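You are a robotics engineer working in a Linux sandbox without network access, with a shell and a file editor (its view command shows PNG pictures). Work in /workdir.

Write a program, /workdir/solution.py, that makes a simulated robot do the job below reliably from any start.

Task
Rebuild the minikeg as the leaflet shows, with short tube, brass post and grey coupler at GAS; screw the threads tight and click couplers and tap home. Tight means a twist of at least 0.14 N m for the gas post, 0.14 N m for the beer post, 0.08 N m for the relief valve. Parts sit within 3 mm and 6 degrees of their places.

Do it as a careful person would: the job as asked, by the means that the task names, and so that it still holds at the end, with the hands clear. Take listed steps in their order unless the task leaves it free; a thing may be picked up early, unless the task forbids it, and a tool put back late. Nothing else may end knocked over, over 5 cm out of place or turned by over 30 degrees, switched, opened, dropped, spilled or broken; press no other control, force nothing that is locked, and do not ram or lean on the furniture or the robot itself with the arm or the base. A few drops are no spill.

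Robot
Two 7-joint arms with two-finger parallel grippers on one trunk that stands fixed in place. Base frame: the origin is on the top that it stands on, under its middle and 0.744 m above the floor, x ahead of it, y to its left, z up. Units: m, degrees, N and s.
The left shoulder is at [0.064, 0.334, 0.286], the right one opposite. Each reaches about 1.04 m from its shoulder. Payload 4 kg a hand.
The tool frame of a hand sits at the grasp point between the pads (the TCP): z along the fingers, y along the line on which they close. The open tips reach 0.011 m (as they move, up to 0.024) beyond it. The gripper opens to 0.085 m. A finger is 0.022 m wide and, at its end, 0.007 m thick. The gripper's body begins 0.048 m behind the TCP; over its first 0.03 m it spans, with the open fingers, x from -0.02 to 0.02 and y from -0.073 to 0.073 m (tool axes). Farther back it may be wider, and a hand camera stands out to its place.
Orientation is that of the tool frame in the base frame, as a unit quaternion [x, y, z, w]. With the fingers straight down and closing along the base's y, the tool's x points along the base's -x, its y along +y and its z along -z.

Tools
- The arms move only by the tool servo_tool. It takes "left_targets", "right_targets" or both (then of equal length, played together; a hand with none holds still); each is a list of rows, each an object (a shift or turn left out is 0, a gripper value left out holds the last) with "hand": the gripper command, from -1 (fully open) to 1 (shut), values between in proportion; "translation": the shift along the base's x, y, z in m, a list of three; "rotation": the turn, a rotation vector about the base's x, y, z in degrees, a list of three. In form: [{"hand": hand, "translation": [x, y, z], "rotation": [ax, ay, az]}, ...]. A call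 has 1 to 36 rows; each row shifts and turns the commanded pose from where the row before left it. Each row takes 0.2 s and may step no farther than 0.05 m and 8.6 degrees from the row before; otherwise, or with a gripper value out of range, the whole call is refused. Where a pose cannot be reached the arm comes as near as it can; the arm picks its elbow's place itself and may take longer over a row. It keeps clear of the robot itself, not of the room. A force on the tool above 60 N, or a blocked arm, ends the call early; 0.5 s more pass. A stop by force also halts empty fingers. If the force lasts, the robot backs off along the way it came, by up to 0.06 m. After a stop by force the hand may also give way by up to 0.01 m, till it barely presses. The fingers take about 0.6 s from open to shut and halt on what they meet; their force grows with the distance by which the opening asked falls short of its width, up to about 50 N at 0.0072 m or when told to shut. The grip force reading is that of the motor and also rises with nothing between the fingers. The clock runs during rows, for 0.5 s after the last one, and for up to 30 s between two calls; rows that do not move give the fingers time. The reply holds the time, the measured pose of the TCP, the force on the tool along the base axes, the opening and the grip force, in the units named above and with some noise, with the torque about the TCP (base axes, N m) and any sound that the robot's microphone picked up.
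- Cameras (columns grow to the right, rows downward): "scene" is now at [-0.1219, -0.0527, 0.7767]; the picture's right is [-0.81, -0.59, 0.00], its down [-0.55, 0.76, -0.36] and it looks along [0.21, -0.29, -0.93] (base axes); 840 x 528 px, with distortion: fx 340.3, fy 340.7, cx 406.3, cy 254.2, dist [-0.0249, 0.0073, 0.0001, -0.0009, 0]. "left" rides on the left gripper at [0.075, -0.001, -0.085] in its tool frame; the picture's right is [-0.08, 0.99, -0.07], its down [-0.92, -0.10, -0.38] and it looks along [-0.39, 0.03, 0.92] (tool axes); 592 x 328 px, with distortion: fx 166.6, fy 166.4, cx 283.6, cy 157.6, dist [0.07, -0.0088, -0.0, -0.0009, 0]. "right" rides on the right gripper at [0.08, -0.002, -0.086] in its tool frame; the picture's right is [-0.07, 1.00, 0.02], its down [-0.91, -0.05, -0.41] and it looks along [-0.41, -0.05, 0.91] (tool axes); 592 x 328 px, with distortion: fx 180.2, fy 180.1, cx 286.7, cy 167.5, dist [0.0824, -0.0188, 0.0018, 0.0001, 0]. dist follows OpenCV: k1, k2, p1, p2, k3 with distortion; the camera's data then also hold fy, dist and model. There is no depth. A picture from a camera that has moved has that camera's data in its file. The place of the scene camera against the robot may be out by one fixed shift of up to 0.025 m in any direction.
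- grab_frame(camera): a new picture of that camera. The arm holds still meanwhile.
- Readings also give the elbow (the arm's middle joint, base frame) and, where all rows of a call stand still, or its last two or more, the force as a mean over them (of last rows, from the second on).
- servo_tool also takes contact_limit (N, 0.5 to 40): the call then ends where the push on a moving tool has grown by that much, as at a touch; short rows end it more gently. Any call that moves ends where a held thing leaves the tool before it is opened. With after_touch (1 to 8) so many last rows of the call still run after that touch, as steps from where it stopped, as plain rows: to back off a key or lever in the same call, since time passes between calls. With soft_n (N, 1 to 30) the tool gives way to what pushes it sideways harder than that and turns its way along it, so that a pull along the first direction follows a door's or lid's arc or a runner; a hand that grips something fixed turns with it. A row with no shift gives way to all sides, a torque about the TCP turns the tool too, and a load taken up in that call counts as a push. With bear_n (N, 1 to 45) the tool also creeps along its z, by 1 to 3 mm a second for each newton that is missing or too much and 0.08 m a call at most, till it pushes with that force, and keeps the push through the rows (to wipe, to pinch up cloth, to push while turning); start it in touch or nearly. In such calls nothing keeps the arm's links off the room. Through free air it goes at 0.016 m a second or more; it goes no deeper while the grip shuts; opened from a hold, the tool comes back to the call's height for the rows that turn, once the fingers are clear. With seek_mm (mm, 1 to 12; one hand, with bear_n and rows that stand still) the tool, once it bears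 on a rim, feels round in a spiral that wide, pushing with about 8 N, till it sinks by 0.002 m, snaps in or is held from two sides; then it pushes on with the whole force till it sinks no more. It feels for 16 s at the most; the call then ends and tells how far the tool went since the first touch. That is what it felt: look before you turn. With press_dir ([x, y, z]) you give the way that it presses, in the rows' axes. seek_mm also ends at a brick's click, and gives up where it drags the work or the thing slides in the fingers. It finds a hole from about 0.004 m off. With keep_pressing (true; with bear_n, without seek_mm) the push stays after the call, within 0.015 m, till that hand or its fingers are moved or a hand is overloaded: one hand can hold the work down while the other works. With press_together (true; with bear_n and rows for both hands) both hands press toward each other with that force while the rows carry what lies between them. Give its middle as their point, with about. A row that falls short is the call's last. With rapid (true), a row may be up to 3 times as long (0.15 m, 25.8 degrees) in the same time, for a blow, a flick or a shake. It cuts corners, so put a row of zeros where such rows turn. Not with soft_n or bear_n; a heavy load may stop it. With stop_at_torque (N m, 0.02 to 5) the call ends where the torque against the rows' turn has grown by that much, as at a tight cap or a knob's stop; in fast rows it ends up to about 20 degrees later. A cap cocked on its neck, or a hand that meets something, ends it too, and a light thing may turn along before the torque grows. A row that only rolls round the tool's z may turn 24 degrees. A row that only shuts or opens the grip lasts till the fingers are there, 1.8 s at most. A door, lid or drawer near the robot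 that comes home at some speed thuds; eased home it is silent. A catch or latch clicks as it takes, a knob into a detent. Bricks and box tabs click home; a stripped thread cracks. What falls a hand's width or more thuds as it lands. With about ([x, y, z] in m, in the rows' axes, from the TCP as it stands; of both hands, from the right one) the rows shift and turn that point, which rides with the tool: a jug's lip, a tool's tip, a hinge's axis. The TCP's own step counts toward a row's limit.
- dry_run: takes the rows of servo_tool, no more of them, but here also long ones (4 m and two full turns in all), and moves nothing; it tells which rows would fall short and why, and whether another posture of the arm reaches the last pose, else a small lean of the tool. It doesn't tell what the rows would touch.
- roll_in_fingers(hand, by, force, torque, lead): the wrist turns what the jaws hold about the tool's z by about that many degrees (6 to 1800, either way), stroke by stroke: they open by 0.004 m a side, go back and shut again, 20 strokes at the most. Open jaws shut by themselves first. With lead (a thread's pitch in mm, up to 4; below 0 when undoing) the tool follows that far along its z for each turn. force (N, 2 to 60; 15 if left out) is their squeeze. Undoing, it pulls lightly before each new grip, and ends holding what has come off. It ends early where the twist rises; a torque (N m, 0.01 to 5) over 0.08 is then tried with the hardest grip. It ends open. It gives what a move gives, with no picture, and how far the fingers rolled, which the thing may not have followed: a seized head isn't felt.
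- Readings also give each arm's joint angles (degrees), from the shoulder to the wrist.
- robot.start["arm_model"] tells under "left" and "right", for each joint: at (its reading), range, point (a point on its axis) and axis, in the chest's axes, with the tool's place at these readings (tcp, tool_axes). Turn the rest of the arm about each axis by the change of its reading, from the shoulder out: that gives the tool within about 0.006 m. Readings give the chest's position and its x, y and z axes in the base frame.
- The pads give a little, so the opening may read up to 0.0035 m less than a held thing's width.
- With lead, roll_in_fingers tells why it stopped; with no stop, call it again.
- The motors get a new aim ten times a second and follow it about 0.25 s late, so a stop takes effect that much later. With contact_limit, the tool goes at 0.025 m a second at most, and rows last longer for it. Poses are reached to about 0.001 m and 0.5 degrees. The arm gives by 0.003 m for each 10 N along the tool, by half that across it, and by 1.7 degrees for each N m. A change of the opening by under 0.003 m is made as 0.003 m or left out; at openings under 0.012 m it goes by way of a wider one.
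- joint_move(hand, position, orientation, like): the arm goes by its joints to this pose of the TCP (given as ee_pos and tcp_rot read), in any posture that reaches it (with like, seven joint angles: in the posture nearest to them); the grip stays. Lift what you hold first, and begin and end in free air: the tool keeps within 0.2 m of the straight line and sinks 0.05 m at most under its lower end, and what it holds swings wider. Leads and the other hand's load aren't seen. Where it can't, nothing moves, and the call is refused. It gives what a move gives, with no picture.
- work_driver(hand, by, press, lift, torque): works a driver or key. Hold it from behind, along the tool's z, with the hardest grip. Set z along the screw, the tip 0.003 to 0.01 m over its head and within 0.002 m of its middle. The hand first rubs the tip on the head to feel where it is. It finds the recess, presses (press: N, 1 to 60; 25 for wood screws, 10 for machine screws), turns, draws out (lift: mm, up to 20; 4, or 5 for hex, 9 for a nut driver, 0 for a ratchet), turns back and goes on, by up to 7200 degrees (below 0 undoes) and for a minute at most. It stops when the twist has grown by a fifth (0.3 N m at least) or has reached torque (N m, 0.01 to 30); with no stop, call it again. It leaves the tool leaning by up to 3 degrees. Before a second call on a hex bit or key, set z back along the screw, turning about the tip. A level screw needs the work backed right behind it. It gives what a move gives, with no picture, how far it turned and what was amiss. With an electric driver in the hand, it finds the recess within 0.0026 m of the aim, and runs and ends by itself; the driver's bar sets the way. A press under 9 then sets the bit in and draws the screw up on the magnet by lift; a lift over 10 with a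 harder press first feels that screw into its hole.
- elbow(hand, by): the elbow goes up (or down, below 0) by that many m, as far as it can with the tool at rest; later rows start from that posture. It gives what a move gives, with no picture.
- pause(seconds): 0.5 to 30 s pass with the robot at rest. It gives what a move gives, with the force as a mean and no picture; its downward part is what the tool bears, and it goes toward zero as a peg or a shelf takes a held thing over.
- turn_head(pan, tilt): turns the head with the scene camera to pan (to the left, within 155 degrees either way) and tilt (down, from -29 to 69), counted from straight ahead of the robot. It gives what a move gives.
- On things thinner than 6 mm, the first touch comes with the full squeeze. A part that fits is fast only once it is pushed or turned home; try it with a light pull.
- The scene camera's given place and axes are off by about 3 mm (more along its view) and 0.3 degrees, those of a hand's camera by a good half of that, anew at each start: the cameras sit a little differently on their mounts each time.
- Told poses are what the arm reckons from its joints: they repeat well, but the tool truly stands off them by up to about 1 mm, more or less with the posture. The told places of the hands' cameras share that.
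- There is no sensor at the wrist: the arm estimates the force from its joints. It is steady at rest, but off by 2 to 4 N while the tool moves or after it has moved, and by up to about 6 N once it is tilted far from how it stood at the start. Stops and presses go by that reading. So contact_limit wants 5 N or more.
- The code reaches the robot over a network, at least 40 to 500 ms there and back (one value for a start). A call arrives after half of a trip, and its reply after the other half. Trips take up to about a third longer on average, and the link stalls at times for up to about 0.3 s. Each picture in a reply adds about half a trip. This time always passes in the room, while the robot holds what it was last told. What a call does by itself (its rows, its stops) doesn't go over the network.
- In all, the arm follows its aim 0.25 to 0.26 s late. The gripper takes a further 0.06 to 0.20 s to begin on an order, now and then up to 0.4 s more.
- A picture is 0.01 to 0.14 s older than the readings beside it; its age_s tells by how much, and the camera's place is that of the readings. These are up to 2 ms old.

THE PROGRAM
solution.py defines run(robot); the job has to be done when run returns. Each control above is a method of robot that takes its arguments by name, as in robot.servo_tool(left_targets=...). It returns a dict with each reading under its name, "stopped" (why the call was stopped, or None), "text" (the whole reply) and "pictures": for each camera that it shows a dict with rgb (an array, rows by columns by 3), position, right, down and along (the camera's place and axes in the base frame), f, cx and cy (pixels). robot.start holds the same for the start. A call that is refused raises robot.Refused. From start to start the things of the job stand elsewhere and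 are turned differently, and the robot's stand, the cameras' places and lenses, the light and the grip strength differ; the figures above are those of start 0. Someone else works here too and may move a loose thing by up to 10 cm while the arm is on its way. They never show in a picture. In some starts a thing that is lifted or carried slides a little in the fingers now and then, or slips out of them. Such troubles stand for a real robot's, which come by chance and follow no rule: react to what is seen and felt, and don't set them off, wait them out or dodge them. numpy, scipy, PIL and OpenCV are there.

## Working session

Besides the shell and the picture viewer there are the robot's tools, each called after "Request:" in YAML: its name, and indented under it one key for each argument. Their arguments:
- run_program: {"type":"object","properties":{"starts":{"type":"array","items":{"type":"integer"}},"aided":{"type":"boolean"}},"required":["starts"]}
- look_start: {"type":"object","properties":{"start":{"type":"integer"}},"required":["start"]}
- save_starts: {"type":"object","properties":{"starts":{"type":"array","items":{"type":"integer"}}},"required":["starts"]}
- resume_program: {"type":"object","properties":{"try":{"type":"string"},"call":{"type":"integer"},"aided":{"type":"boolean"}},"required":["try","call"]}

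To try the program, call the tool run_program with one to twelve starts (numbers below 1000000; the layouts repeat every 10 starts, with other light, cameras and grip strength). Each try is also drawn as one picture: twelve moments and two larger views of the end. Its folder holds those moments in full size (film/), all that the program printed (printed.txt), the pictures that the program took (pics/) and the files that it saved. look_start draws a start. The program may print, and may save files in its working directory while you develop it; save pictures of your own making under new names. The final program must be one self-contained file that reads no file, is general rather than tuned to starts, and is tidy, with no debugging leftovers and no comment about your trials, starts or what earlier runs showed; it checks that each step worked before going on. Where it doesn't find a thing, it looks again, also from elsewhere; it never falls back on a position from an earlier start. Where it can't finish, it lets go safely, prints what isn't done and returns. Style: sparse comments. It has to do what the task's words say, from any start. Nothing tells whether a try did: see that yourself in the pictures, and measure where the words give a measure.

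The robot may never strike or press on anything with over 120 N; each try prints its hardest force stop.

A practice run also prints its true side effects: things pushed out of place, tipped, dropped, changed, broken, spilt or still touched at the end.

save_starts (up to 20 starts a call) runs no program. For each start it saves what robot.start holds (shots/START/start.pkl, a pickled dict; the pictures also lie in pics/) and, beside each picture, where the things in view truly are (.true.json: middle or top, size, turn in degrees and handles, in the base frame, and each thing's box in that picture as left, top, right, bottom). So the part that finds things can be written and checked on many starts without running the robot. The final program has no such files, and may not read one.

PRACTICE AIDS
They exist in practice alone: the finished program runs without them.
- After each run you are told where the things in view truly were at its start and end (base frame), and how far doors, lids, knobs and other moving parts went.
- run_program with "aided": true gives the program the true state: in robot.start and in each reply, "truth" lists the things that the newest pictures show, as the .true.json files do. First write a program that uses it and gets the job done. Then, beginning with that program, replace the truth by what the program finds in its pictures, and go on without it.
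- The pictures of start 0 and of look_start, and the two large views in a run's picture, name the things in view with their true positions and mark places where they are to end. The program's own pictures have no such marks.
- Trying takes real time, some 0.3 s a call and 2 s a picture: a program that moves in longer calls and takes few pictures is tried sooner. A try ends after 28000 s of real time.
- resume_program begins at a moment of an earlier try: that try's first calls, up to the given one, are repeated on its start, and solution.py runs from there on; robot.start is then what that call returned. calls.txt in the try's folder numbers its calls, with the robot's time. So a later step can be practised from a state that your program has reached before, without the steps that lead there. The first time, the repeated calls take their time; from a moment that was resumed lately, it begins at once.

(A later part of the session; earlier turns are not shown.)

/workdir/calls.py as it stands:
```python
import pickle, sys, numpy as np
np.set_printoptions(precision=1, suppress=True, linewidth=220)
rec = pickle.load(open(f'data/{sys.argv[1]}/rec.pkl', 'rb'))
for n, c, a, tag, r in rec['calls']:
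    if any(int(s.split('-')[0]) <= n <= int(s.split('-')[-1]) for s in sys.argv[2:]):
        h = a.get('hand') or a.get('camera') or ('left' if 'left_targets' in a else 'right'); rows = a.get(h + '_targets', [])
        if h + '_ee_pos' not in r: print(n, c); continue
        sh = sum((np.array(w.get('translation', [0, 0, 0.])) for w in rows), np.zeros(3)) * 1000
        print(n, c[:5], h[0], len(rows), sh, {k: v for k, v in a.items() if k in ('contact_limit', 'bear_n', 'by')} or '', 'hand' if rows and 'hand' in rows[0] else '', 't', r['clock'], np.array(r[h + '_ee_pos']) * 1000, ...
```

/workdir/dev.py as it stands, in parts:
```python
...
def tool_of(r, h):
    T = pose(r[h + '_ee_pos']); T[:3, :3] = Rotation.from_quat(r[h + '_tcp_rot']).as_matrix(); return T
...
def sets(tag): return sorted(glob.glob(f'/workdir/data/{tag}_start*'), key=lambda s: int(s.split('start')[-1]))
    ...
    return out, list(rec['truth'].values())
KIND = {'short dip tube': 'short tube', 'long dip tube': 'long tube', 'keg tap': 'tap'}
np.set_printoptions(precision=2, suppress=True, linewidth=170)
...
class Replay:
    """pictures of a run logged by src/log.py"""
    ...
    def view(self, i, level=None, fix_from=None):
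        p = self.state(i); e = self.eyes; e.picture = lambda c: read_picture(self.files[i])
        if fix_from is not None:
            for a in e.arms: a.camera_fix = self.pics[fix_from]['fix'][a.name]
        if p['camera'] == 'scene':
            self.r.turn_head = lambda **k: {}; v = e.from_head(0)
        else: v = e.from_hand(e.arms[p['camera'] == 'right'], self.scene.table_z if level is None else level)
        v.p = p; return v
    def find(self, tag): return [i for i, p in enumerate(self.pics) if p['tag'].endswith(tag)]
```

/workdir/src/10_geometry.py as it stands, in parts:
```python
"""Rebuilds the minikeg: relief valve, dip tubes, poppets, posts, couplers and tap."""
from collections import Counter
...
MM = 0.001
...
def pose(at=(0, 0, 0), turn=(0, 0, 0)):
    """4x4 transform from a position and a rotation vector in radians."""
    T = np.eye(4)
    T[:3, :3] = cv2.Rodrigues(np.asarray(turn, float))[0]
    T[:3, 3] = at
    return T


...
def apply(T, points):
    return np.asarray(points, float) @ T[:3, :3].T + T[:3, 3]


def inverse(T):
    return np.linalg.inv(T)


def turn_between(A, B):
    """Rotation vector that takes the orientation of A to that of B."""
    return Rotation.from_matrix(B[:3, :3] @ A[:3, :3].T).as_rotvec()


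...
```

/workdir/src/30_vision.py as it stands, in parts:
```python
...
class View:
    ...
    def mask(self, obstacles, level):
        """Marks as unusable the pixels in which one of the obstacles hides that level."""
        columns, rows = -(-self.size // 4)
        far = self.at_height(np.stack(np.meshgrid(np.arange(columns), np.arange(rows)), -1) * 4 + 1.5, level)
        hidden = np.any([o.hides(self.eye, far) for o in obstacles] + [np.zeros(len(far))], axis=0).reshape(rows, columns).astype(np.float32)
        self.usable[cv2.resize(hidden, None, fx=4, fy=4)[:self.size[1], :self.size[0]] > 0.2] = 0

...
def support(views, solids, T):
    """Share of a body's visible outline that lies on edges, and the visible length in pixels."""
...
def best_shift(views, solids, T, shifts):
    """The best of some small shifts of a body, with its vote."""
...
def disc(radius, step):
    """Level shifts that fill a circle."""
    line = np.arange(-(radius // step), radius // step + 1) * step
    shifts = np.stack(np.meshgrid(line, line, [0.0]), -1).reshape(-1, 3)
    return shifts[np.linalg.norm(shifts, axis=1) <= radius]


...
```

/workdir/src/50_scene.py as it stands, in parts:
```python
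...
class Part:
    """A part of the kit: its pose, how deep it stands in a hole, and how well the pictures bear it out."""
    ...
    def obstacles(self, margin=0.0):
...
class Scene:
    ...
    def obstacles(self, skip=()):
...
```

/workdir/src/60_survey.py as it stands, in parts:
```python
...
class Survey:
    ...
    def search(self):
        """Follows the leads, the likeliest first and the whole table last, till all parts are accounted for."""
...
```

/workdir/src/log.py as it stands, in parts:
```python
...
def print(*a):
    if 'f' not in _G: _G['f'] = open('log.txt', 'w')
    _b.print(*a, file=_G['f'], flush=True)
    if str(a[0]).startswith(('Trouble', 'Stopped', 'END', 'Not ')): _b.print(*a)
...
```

```bash
cd /workdir && cat > t25.py <<'E'
from dev import *
for run in sets(sys.argv[1]):
    rec = pickle.load(open(run + '/rec.pkl', 'rb')); cmd = {}; E = []; 
    for n, c, a, tag, r in rec['calls']:
        h = a.get('hand') or ('left' if 'left_targets' in a else 'right')
        if c == 'joint_move': cmd[h] = tool_of({h + '_ee_pos': a['position'], h + '_tcp_rot': a['orientation']}, h); k = 0; size = 1
        elif c == 'servo_tool' and cmd.get(h) is not None:
            k += 1; size = 0
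            for w in a[h + '_targets']:
                cmd[h][:3, 3] += w.get('translation', [0, 0, 0]); cmd[h][:3, :3] = pose(turn=np.radians(w.get('rotation', [0, 0, 0])))[:3, :3] @ cmd[h][:3, :3]; size += np.linalg.norm(w.get('translation', [0]))
        elif c == 'roll_in_fingers': cmd[h] = None
        else: continue
        if r['stopped'] or 'bear_n' in a: cmd[h] = None
        if cmd.get(h) is not None:
            T = tool_of(r, h); E.append([n, k, size * 1000, *(T - cmd[h])[:3, 3] * 1000, *np.degrees(turn_between(cmd[h], T))])
    E = np.array(E)
    print(run[-2:])
    for name, m in (('joint', E[:, 1] == 0), ('long', (E[:, 1] > 0) & (E[:, 2] > 10)), ('short', (E[:, 1] > 0) & (E[:, 2] < 10))):
        print('  ', name, m.sum(), 'mean', E[m, 3:].mean(0), 'sd', E[m, 3:].std(0), 'max', np.abs(E[m, 3:]).max(0))
    if run[-2:] == '47': print(E[(E[:, 0] > 517) & (E[:, 0] < 545)])
print([k for k in r], rec['start']['text'][:1500])
E
python3 t25.py 019 | cut -c1-220; python3 calls.py 019_start44 540-560 598-606 976-987 | cut -c1-150
```

```text
40
   joint 225 mean [-0.02  0.01 -0.05  0.01  0.    0.  ] sd [0.32 0.35 0.33 0.14 0.15 0.14] max [0.8  0.9  1.   0.36 0.34 0.36]
   long 72 mean [-0.1   0.04 -0.08  0.03  0.    0.03] sd [0.43 0.38 0.53 0.15 0.16 0.15] max [1.11 1.13 1.36 0.36 0.36 0.3 ]
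   short 340 mean [-0.01  0.    0.04  0.01  0.02  0.01] sd [0.36 0.33 0.59 0.15 0.16 0.15] max [1.11 0.9  3.08 0.43 0.43 0.4 ]
41
   joint 215 mean [-0.06 -0.   -0.01 -0.01 -0.01  0.  ] sd [0.34 0.36 0.33 0.15 0.14 0.13] max [1.28 1.   0.84 0.34 0.35 0.37]
   long 68 mean [-0.09 -0.04 -0.03 -0.   -0.02  0.02] sd [0.42 0.49 0.47 0.15 0.17 0.15] max [1.49 1.19 1.7  0.35 0.45 0.35]
   short 349 mean [-0.05  0.02  0.    0.01  0.01 -0.  ] sd [0.43 0.4  0.56 0.16 0.15 0.15] max [1.6  1.28 2.62 0.45 0.36 0.32]
42
   joint 212 mean [-0.08 -0.01 -0.01  0.   -0.   -0.02] sd [0.3  0.35 0.32 0.14 0.14 0.14] max [1.   0.99 0.94 0.34 0.36 0.45]
   long 68 mean [-0.07 -0.1  -0.06  0.01 -0.   -0.  ] sd [0.43 0.48 0.52 0.16 0.15 0.14] max [0.89 1.4  1.88 0.34 0.31 0.34]
   short 323 mean [ 0.04 -0.06  0.04  0.    0.01  0.  ] sd [0.42 0.41 0.58 0.16 0.16 0.15] max [1.26 1.14 2.67 0.41 0.42 0.34]
44
   joint 317 mean [-0.06  0.   -0.03 -0.   -0.   -0.01] sd [0.36 0.37 0.33 0.15 0.13 0.14] max [1.02 0.98 0.93 0.38 0.34 0.37]
   long 71 mean [-0.03 -0.01  0.05  0.02 -0.02 -0.02] sd [0.37 0.32 0.44 0.16 0.14 0.15] max [0.94 0.72 1.12 0.33 0.29 0.35]
   short 419 mean [ 0.59  0.24  0.43  0.   -0.08 -0.01] sd [2.15 0.8  2.51 0.21 0.41 0.16] max [12.25  3.62 14.94  0.87  2.21  0.41]
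45
   joint 236 mean [-0.05 -0.02 -0.05 -0.01  0.02  0.  ] sd [0.31 0.34 0.34 0.14 0.14 0.15] max [0.81 1.12 1.1  0.4  0.33 0.37]
   long 64 mean [-0.13 -0.05  0.   -0.03 -0.    0.  ] sd [0.43 0.4  0.45 0.17 0.15 0.14] max [0.9  1.16 1.17 0.34 0.35 0.32]
   short 301 mean [-0.06 -0.05  0.06 -0.02  0.02 -0.01] sd [0.39 0.39 0.53 0.17 0.14 0.16] max [1.11 1.38 2.26 0.56 0.4  0.39]
47
   joint 218 mean [-0.04  0.04 -0.04  0.   -0.01 -0.01] sd [0.34 0.32 0.3  0.14 0.13 0.14] max [0.82 1.03 0.86 0.34 0.3  0.35]
   long 68 mean [-0.1  -0.05 -0.11  0.02 -0.02 -0.01] sd [0.45 0.39 0.56 0.15 0.15 0.17] max [0.95 0.97 1.42 0.45 0.38 0.36]
   short 339 mean [ 0.02 -0.03 -0.07  0.01 -0.01 -0.  ] sd [0.38 0.38 0.53 0.14 0.15 0.16] max [1.17 1.41 2.34 0.41 0.35 0.38]
[[ 518.      0.   1000.     -0.15   -0.54    0.48    0.29    0.22   -0.18]
 [ 520.      1.     25.53   -0.03   -0.25   -0.44   -0.07   -0.14    0.16]
 [ 521.      2.      0.97   -0.12   -0.17   -0.15    0.22    0.07   -0.11]
 [ 522.      3.      0.31   -0.2     0.12    0.03   -0.07    0.22    0.23]
 [ 523.      4.      0.35   -0.09    0.21    0.01    0.07   -0.22   -0.04]
 [ 524.      5.     38.58    0.03    0.3    -0.01    0.22    0.07   -0.31]
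 [ 525.      6.      0.5    -0.15    0.49    0.17   -0.07   -0.15    0.04]
 [ 526.      7.      0.32   -0.04    0.48    0.45    0.07    0.14   -0.23]
 [ 527.      8.      0.3    -0.22    0.67    0.04    0.25   -0.04    0.01]
 [ 528.      9.      0.49   -0.31   -0.34   -0.58   -0.04   -0.25    0.35]
 [ 529.     10.      1.85    0.29   -0.34   -0.33   -0.04   -0.25    0.24]
 [ 530.     11.      1.85   -0.01   -0.04    0.82   -0.04   -0.25    0.24]
 [ 531.     12.      1.1    -0.01   -0.04   -0.28   -0.04   -0.25    0.24]
 [ 532.     13.      2.     -0.01    0.26   -0.58   -0.04   -0.25    0.24]
 [ 533.     14.      1.56    0.31    0.15   -0.8     0.11    0.03   -0.03]
 [ 534.     15.      0.4     0.62   -0.06    0.08    0.25    0.32   -0.3 ]
 [ 535.     16.      0.96   -0.36   -0.28   -0.54   -0.04    0.11    0.05]
 [ 536.     17.      1.18    0.15    0.21    0.05    0.07   -0.22   -0.08]
 [ 537.     18.      1.85    0.45    0.21    1.2     0.04   -0.11    0.03]
 [ 538.     19.      0.85    0.45    0.21    0.35    0.04   -0.11    0.03]
 [ 539.     20.      2.      0.05    0.21   -0.65    0.04   -0.11    0.03]
 [ 540.     21.      1.39    0.62   -0.05   -0.37   -0.04    0.11    0.01]
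 [ 541.     22.      0.68   -0.32   -0.51   -0.69    0.04   -0.11   -0.  ]
 [ 542.     23.      1.09    0.35    0.32   -0.71   -0.04    0.11   -0.02]
 [ 543.     24.      1.07    0.52   -0.04   -0.43    0.04   -0.11   -0.15]
 [ 544.     25.      1.85    0.82   -0.24   -0.78    0.04   -0.11   -0.04]]
['stopped', 'clock', 'left_ee_pos', 'left_tcp_rot', 'left_ft_force', 'left_ft_torque', 'left_gripper_width', 'left_finger_force', 'left_joint angles', 'left_elbow', 'right_ee_pos', 'right_tcp_rot', 'right_ft_force', 'rig
left_ee_pos: [0.5419, -0.0399, 0.3091]
left_tcp_rot: [0.001, 1.0, 0.0, 0.001]
left_ft_force: [0.0, 0.0, 0.0]
left_ft_torque: [0.0, 0.0, 0.0]
left_gripper_width: 0.0852
left_finger_force: 0.0
left_joint angles: [35.9, 44.6, -4.5, 39.6, 3.2, 95.9, 141.3]
left_elbow: [0.3021, 0.1609, 0.586]
right_ee_pos: [0.2082, -0.7811, 0.2959]
right_tcp_rot: [0.001, 1.0, 0.0, 0.002]
right_ft_force: [0.0, 0.0, 0.0]
right_ft_torque: [0.0, 0.0, 0.0]
right_gripper_width: 0.0852
right_finger_force: 0.0
right_joint angles: [-47.2, 26.0, 39.5, 79.8, -16.7, 80.0, -93.4]
right_elbow: [0.1832, -0.473, 0.662]
chest position: [-0.0001, 0.0001, 0.2858]
chest axes: [[1.0, 0.0, 0.0], [0.0, 1.0, 0.0], [0.0, 0.0, 1.0]]
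head pan, tilt: [-23.5, 61.5]
540 servo r 1 [0. 0. 2.]   t 997.4 [ 325.6 -238.3  183.6] F [ 9.1 -4.9 23.5] Tq [13.  3.  0.] w 26.0  
541 servo r 1 [-1.6 -0.1 -1.7]   t 998.4 [ 325.3 -238.   183.6] F [ 9.5 -4.1 27.1] Tq [-5.  3. -9.] w 26.0  
542 servo r 1 [-1.3 -0.4 -1.7]   t 999.4 [ 324.9 -237.8  183.3] F [10.2 -2.7 30.3] Tq [-3. -2.  5.] w 26.0  
543 servo r 1 [-0.9 -0.6 -1.4]   t 1000.3 [ 324.7 -237.8  183.3] F [11.1 -3.5 31.8] Tq [-7. -4.  3.] w 26.0  
544 servo r 1 [-0.7 -0.6 -1.4]   t 1001.3 [ 324.5 -238.   183.1] F [11.8 -2.  33.3] Tq [  1. -16.  13.] w 26.0  
545 servo r 1 [ 0.   0.  -1.9]   t 1002.3 [ 321.9 -238.9  177.1] F [ 7.4 -3.1 27.5] Tq [ 2.  1. 11.] w 26.0  
546 servo r 1 [ 0.   0.  -1.9]   t 1003.3 [ 321.6 -239.   175.7] F [ 7.7 -2.1 28.7] Tq [10.  1. -8.] w 26.0  
547 servo r 1 [ 0.   0.  -1.9]   t 1004.3 [ 321.2 -239.1  173.7] F [ 6.6 -2.  28.8] Tq [-8.  2. 17.] w 26.0  
548 servo r 1 [ 0.   0.  -1.9]   t 1005.3 [ 321.2 -239.4  172.5] F [ 6.1 -3.  30.1] Tq [ 9. -9. 14.] w 26.0  
549 servo r 1 [ 0.   0.  -1.2]   t 1006.5 [ 320.8 -239.4  171.1] F [ 6.5 -3.  28.9] Tq [ 9. -1.  0.] w 26.0  
550 servo r 1 [ 0.   0.  -1.2]   t 1007.5 [ 320.7 -239.4  170.9] F [ 6.  -5.4 32.9] Tq [ 2. -3. -4.] w 26.0  
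551 roll_ r 0 [0. 0. 0.] {'by': 120}  t 1027.2 [ 323.6 -241.2  163.1] F [ 0.  -0.3 -0.2] Tq [27. 19. 11.] w 38.8  
552 servo r 6 [0. 0. 0.]   t 1029.2 [ 324.2 -241.1  163.1] F [ 1.2 -1.2 -0.5] Tq [32. 17.  1.] w 38.8  
553 servo r 1 [-3.5  1.7  0. ]   t 1030.2 [ 320.4 -239.8  162.8] F [ 0.5 -1.2 -0.1] Tq [45. 22. -4.] w 38.8  
554 servo r 1 [0.3 0.4 0.3]   t 1031.2 [ 320.5 -239.8  162.9] F [ 1.2 -1.6  0. ] Tq [43. 23. 15.] w 38.8  
555 servo r 1 [0.2 0.4 0.2]   t 1032.4 [ 321.  -238.8  163.6] F [-0.3 -1.4 -1.1] Tq [36.  7. -6.] w 38.8  
556 servo r 1 [-0.3 -0.6 -0.5]   t 1033.4 [ 320.8 -240.1  163.4] F [-0.8 -0.5 -0.8] Tq [ 22.  -1. -13.] w 38.8  
557 roll_ r 0 [0. 0. 0.] {'by': 120}  t 1041.7 [ 323.5 -239.   162.7] F [ 1.1  0.2 -0.4] Tq [ 6. 29.  9.] w 44.4  
558 servo r 6 [0. 0. 0.]   t 1044.0 [ 324.3 -238.4  163.1] F [ 1.3 -0.3  0.2] Tq [10. 38. -7.] w 44.4  
559 servo r 1 [-3.6 -1.  -0.4]   t 1044.9 [ 319.7 -240.   161.8] F [ 1.  -1.7 -0.3] Tq [46. 35. -7.] w 44.4  
560 servo r 1 [1.  0.6 0.9]   t 1045.9 [ 320.6 -239.3  163.4] F [ 0.  -1.2 -0.2] Tq [44. -2. -3.] w 44.4  
598 servo r 6 [0. 0. 0.]   t 1161.5 [ 323.8 -238.3  163.5] F [ 1.  -1.  -0.7] Tq [ 32.  29. -14.] w 44.9  
599 servo r 1 [-3.1 -1.1 -0.1]   t 1162.5 [ 320.5 -239.4  163.5] F [ 1.4 -1.3  0.6] Tq [ 39.  33. -20.] w 44.9  
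600 roll_ r 0 [0. 0. 0.] {'by': 120}  t 1171.0 [ 323.4 -238.4  162.9] F [-0.9  0.4  0.9] Tq [ 20.   4. -23.] w 44.9  
601 servo r 6 [0. 0. 0.]   t 1173.3 [ 323.6 -238.1  163.4] F [-0.5 -0.7  0.1] Tq [ 23.   3. -16.] w 44.9  
602 servo r 1 [-2.9 -1.3 -0.5]   t 1174.2 [ 320.5 -239.4  162.4] F [0.2 0.1 0.7] Tq [14. 16.  1.] w 44.9  
603 servo r 1 [0.2 0.  0.5]   t 1175.2 [ 320.6 -239.4  162.7] F [ 0.8 -1.   0.6] Tq [32. 27. -8.] w 44.9  
604 roll_ r 0 [0. 0. 0.] {'by': 120}  t 1187.8 [ 321.3 -239.3  163.3] F [ 0.2  0.5 -1.3] Tq [25. 23.  9.] w 44.9  the twist at the wrist rose to the t
605 servo r 1 [0. 0. 0.]  hand t 1189.0 [ 321.2 -239.3  163.3] F [ 0.2  0.4 -1.3] Tq [26. 21. 10.] w 39.6  
606 servo r 3 [ 0.  0. 55.]   t 1190.5 [ 320.5 -238.8  219. ] F [ 0.5 -1.  -1.1] Tq [12. 33. -5.] w 39.6  
976 servo r 1 [ 0.  0. -2.]   t 1935.1 [ 322.7 -240.7  226.1] F [-0.2  0.5  0.5] Tq [13. 11. 11.] w 28.4  
977 servo r 1 [ 0.  0. -2.]   t 1936.0 [ 322.7 -240.6  223.6] F [0.5 0.6 0.2] Tq [22. 37. 16.] w 28.4  
978 servo r 1 [ 0.  0. -2.]   t 1937.0 [ 322.9 -240.7  222.4] F [ 0.9 -0.6  0.6] Tq [ 22.  25. -13.] w 28.4  
979 servo r 1 [ 0.  0. -2.]   t 1938.0 [ 322.9 -240.8  219.8] F [-0.5 -0.6  0.3] Tq [13. 13. -1.] w 28.4  
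980 servo r 1 [ 0.3  0.2 -5. ] {'contact_limit': 10}  t 1939.0 [ 322.9 -240.8  214.8] F [0.5 0.9 1.8] Tq [ 4. 31. 16.] w 28.4  
981 servo r 1 [ 0.   0.  -1.8]   t 1939.9 [ 322.9 -240.7  213.8] F [0.2 0.7 1.4] Tq [18. 39.  5.] w 28.4  
982 servo r 1 [ 0.   0.  -1.8]   t 1941.0 [ 322.9 -240.7  211.6] F [0.  0.2 0.8] Tq [ 3. 27.  2.] w 28.4  
983 servo r 1 [ 0.   0.  -1.8]   t 1942.7 [ 323.  -240.1  208.9] F [-3.9 -0.4  0. ] Tq [17. 43. 14.] w 28.4  
984 servo r 1 [ 0.   0.  -1.8]   t 1943.7 [ 322.9 -240.1  207.9] F [-3.  -0.2  2.2] Tq [25. 32. 12.] w 28.4  
985 servo r 10 [0. 0. 0.] {'bear_n': 45}  t 1946.4 [ 322.9 -240.3  203.2] F [-13.4  -4.4  45.7] Tq [20. 76. 21.] w 28.4 snap 
986 servo r 1 [0. 0. 0.]  hand t 1949.2 [ 321.7 -240.4  203.2] F [ 1.4 -1.5  1.2] Tq [33. 33. 14.] w 43.5  
987 servo r 3 [ 0.  0. 55.]   t 1950.6 [ 323.8 -240.2  241.9] F [ 0.7 -0.4  1.2] Tq [ 18.  22. -24.] w 43.5  
```

```bash
cd /workdir && cat > slides.py <<'E'
import re, sys, glob
for f in sorted(glob.glob(f'data/{sys.argv[1]}_start*/log.txt')):
    n = 0
    for l in open(f):
        m = re.search(r'load truth (.*) pic (\d+) open (\S+) true-mine \[(.*)\] tilt (\d+)/(\d+)( yaw (\S+))?', l)
        if m:
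            n += 1; d = list(map(float, m[4].split()))
            if max(map(abs, d)) > 1.9 or abs(int(m[5]) - int(m[6])) > 1 or m[8] and 3 < abs(float(m[8])) < 177: print(f[5:16], l.strip())
    print(f[5:16], n)
E
python3 slides.py 019; grep -h "moved\|Trouble\|busy_sites t" data/019_start4[01257]/log.txt | grep -v "confirm ->"; tail -12 data/019_start42/log.txt | cut -c1-200; cat > t22.py <<'E'
from dev import *
for run in sets('019'):
    R = Replay(run); out=[]
    for i in R.find('fit'):
        v=R.view(i, R.pics[i]['scene'][3][2,3]+0.151); sc=R.scene
        if v.arm.load: v.mask(Part(v.arm.load.kind, v.arm.tool @ v.arm.load.T).obstacles(2 * MM), sc.table_z)
        tops={}
        for p in sc.fitted: tops[round(apply(inverse(sc.keg),p.middle)[0]*20)]=p
        s=''
        for k,p in sorted(tops.items()):
            if p.kind=='relief valve' and len(sc.fitted)>1: continue
            p=replace(p,buried={'poppet':.0075,'short tube':.0415,'long tube':.1245,'relief valve':.008,'tap':.015}.get(p.kind,0))
            T=best_shift([v],p.solids,p.T,disc(2*MM,.7*MM))[1]; s+=' %s %.2f/%.0f'%(p.kind[:5],*support([v],p.solids,T))
        if not v.arm.load: out.append(s)
    print(run[-2:],' |'.join(out))
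E
python3 t22.py
```

```text
019_start40 load truth relief valve pic 53 open 19.5 true-mine [ 2.5 -0.2 -0.1] tilt 90/90
019_start40 load truth gas post pic 80 open 30.0 true-mine [-2.3 -0.1  1.5] tilt 1/0
019_start40 36
019_start41 load truth tap pic 125 open 20.0 true-mine [-2.1 -0.6  0.9] tilt 1/0 yaw 0
019_start41 34
019_start42 load truth gas coupler pic 104 open 31.8 true-mine [-0.  -0.1  0.4] tilt 2/0 yaw 178
019_start42 34
019_start44 load truth short tube pic 59 open 15.1 true-mine [0.2 0.5 1.5] tilt 2/0
019_start44 load truth gas post pic 82 open 26.0 true-mine [-0.5  0.8  4.1] tilt 1/0
019_start44 load truth gas coupler pic 143 open 32.0 true-mine [0.5 0.2 1.4] tilt 2/0 yaw 180
019_start44 35
019_start45 load truth short tube pic 63 open 16.0 true-mine [0.7 0.3 0.1] tilt 3/0
019_start45 load truth short tube pic 64 open 16.0 true-mine [0.2 1.4 0.2] tilt 2/0
019_start45 load truth gas coupler pic 100 open 32.0 true-mine [ 2.1  1.3 -0.7] tilt 1/0 yaw 178
019_start45 32
019_start47 load truth relief valve pic 52 open 20.0 true-mine [-2.7 -0.3 -0.4] tilt 90/90
019_start47 load truth long tube pic 72 open 14.8 true-mine [ 0.3 -1.3 -2.1] tilt 1/0
019_start47 load truth beer post pic 100 open 30.0 true-mine [-2.6 -1.   1.7] tilt 0/0
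019_start47 load truth gas coupler pic 110 open 32.0 true-mine [-1.4  0.2  0.7] tilt 2/0 yaw 178
019_start47 load truth beer coupler pic 120 open 28.8 true-mine [-2.3 -0.5 -1.2] tilt 0/0
019_start47 34
busy_sites t=259 n=111 pic=25 [ 229.6 -301.4   -3.7] 0.55 ['relief valve', 'short tube', 'long tube', 'poppet', 'poppet', 'gas post', 'beer post', 'gas coupler', 'beer coupler', 'tap']
busy_sites t=210 n=97 pic=25 [ 305.5 -255.7   -7.9] 0.55 ['relief valve', 'short tube', 'long tube', 'poppet', 'poppet', 'gas post', 'beer post', 'gas coupler', 'beer coupler', 'tap']
busy_sites t=196 n=98 pic=23 [ 292.5 -299.    -3.9] 0.55 ['relief valve', 'short tube', 'long tube', 'poppet', 'poppet', 'gas post', 'beer post', 'gas coupler', 'beer coupler', 'tap']
busy_sites t=260 n=113 pic=25 [ 219.4 -206.4   -2.1] 0.55 ['relief valve', 'short tube', 'long tube', 'poppet', 'poppet', 'gas post', 'beer post', 'gas coupler', 'beer coupler', 'tap']
    busy_sites t=1528 n=741 pic=105 [358.8 289.5  -2.1] 0.15 ['gas coupler']
busy_sites t=225 n=109 pic=27 [ 264.3 -299.6   -3.1] 0.55 ['relief valve', 'short tube', 'long tube', 'poppet', 'poppet', 'gas post', 'beer post', 'gas coupler', 'beer coupler', 'tap']
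  fit t=1521 n=886 pic=123 
      load truth tap pic 124 open 19.9 true-mine [0.6 0.3 0.1] tilt 0/0 yaw -1
      sight_load -> [-0.1  0.  -0.1] [-0.   0.3 -0.9] 0.43 138
      sight_keg -> [-0.5  0.7 -0. ] [0.  0.  0.1] 0.58 467
   peck [0. 0. 0.] 209.4998886981921
   rests 201.10015453289355
      [907 servo_tool] heard: snap
   pressed 0.2348 [-10.7  -5.9  44.4]
   home 194.39953424944173
      [908 servo_tool] heard: pop
    fit -> true-mine [0.1 0.7 0.8] tilt 0/0 yaw -1
END t=1545 calls 910 pics 125 cpu 109
40  relie 0.77/101 | short 0.41/49 | short 0.47/49 long  0.39/49 | poppe 0.35/54 long  0.27/40 | poppe 0.46/62 poppe 0.41/54 | gas p 0.65/209 poppe 0.15/70 | gas p 0.66/281 beer  0.53/210 | gas c 0.63/257 beer  0.58/208 | gas c 0.00/0 beer  0.66/228 | gas c 0.64/222 tap 0.60/224
41  relie 0.78/114 | short 0.48/70 | short 0.00/0 long  0.45/71 | poppe 0.34/79 long  0.50/73 | poppe 0.68/89 poppe 0.45/78 | gas p 0.61/237 poppe 0.37/95 | gas p 0.56/132 beer  0.46/309 | gas c 0.58/374 beer  0.41/300 | gas c 0.79/120 beer  0.55/321 | gas c 0.48/320 tap 0.53/329
42  relie 0.73/106 | short 0.44/53 | short 0.38/36 long  0.41/54 | poppe 0.39/58 long  0.43/66 | poppe 0.22/34 poppe 0.32/58 | gas p 0.61/226 poppe 0.48/86 | gas p 0.50/246 beer  0.47/210 | gas c 0.62/275 beer  0.54/225 | gas c 0.77/89 beer  0.61/240 | gas c 0.61/241 tap 0.54/244
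44  relie 0.78/110 | short 0.26/55 | short 0.71/75 long  0.45/55 | poppe 0.44/60 long  0.00/0 | poppe 0.54/27 poppe 0.41/60 | gas p 0.53/242 poppe 0.00/0 | gas p 0.29/272 beer  0.55/232 | gas c 0.51/287 beer  0.63/234 | gas c 0.46/208 beer  0.70/248 | gas c 0.50/252 tap 0.69/245
45  relie 0.76/122 | short 0.40/61 | short 0.42/9 long  0.53/59 | poppe 0.37/65 long  0.35/72 | poppe 0.52/78 poppe 0.57/65 | gas p 0.68/252 poppe 0.51/99 | gas p 0.64/140 beer  0.52/246 | gas c 0.66/301 beer  0.49/237 | gas c 0.00/0 beer  0.66/270 | gas c 0.60/292 tap 0.70/194
47  relie 0.81/103 | short 0.77/50 | short 0.00/0 long  0.79/50 | poppe 0.62/56 long  0.36/66 | poppe 0.00/0 poppe 0.57/56 | gas p 0.61/215 poppe 0.00/0 | gas p 0.64/297 beer  0.45/213 | gas c 0.52/263 beer  0.54/217 | gas c 0.43/292 beer  0.61/228 | gas c 0.50/228 tap 0.58/229
```

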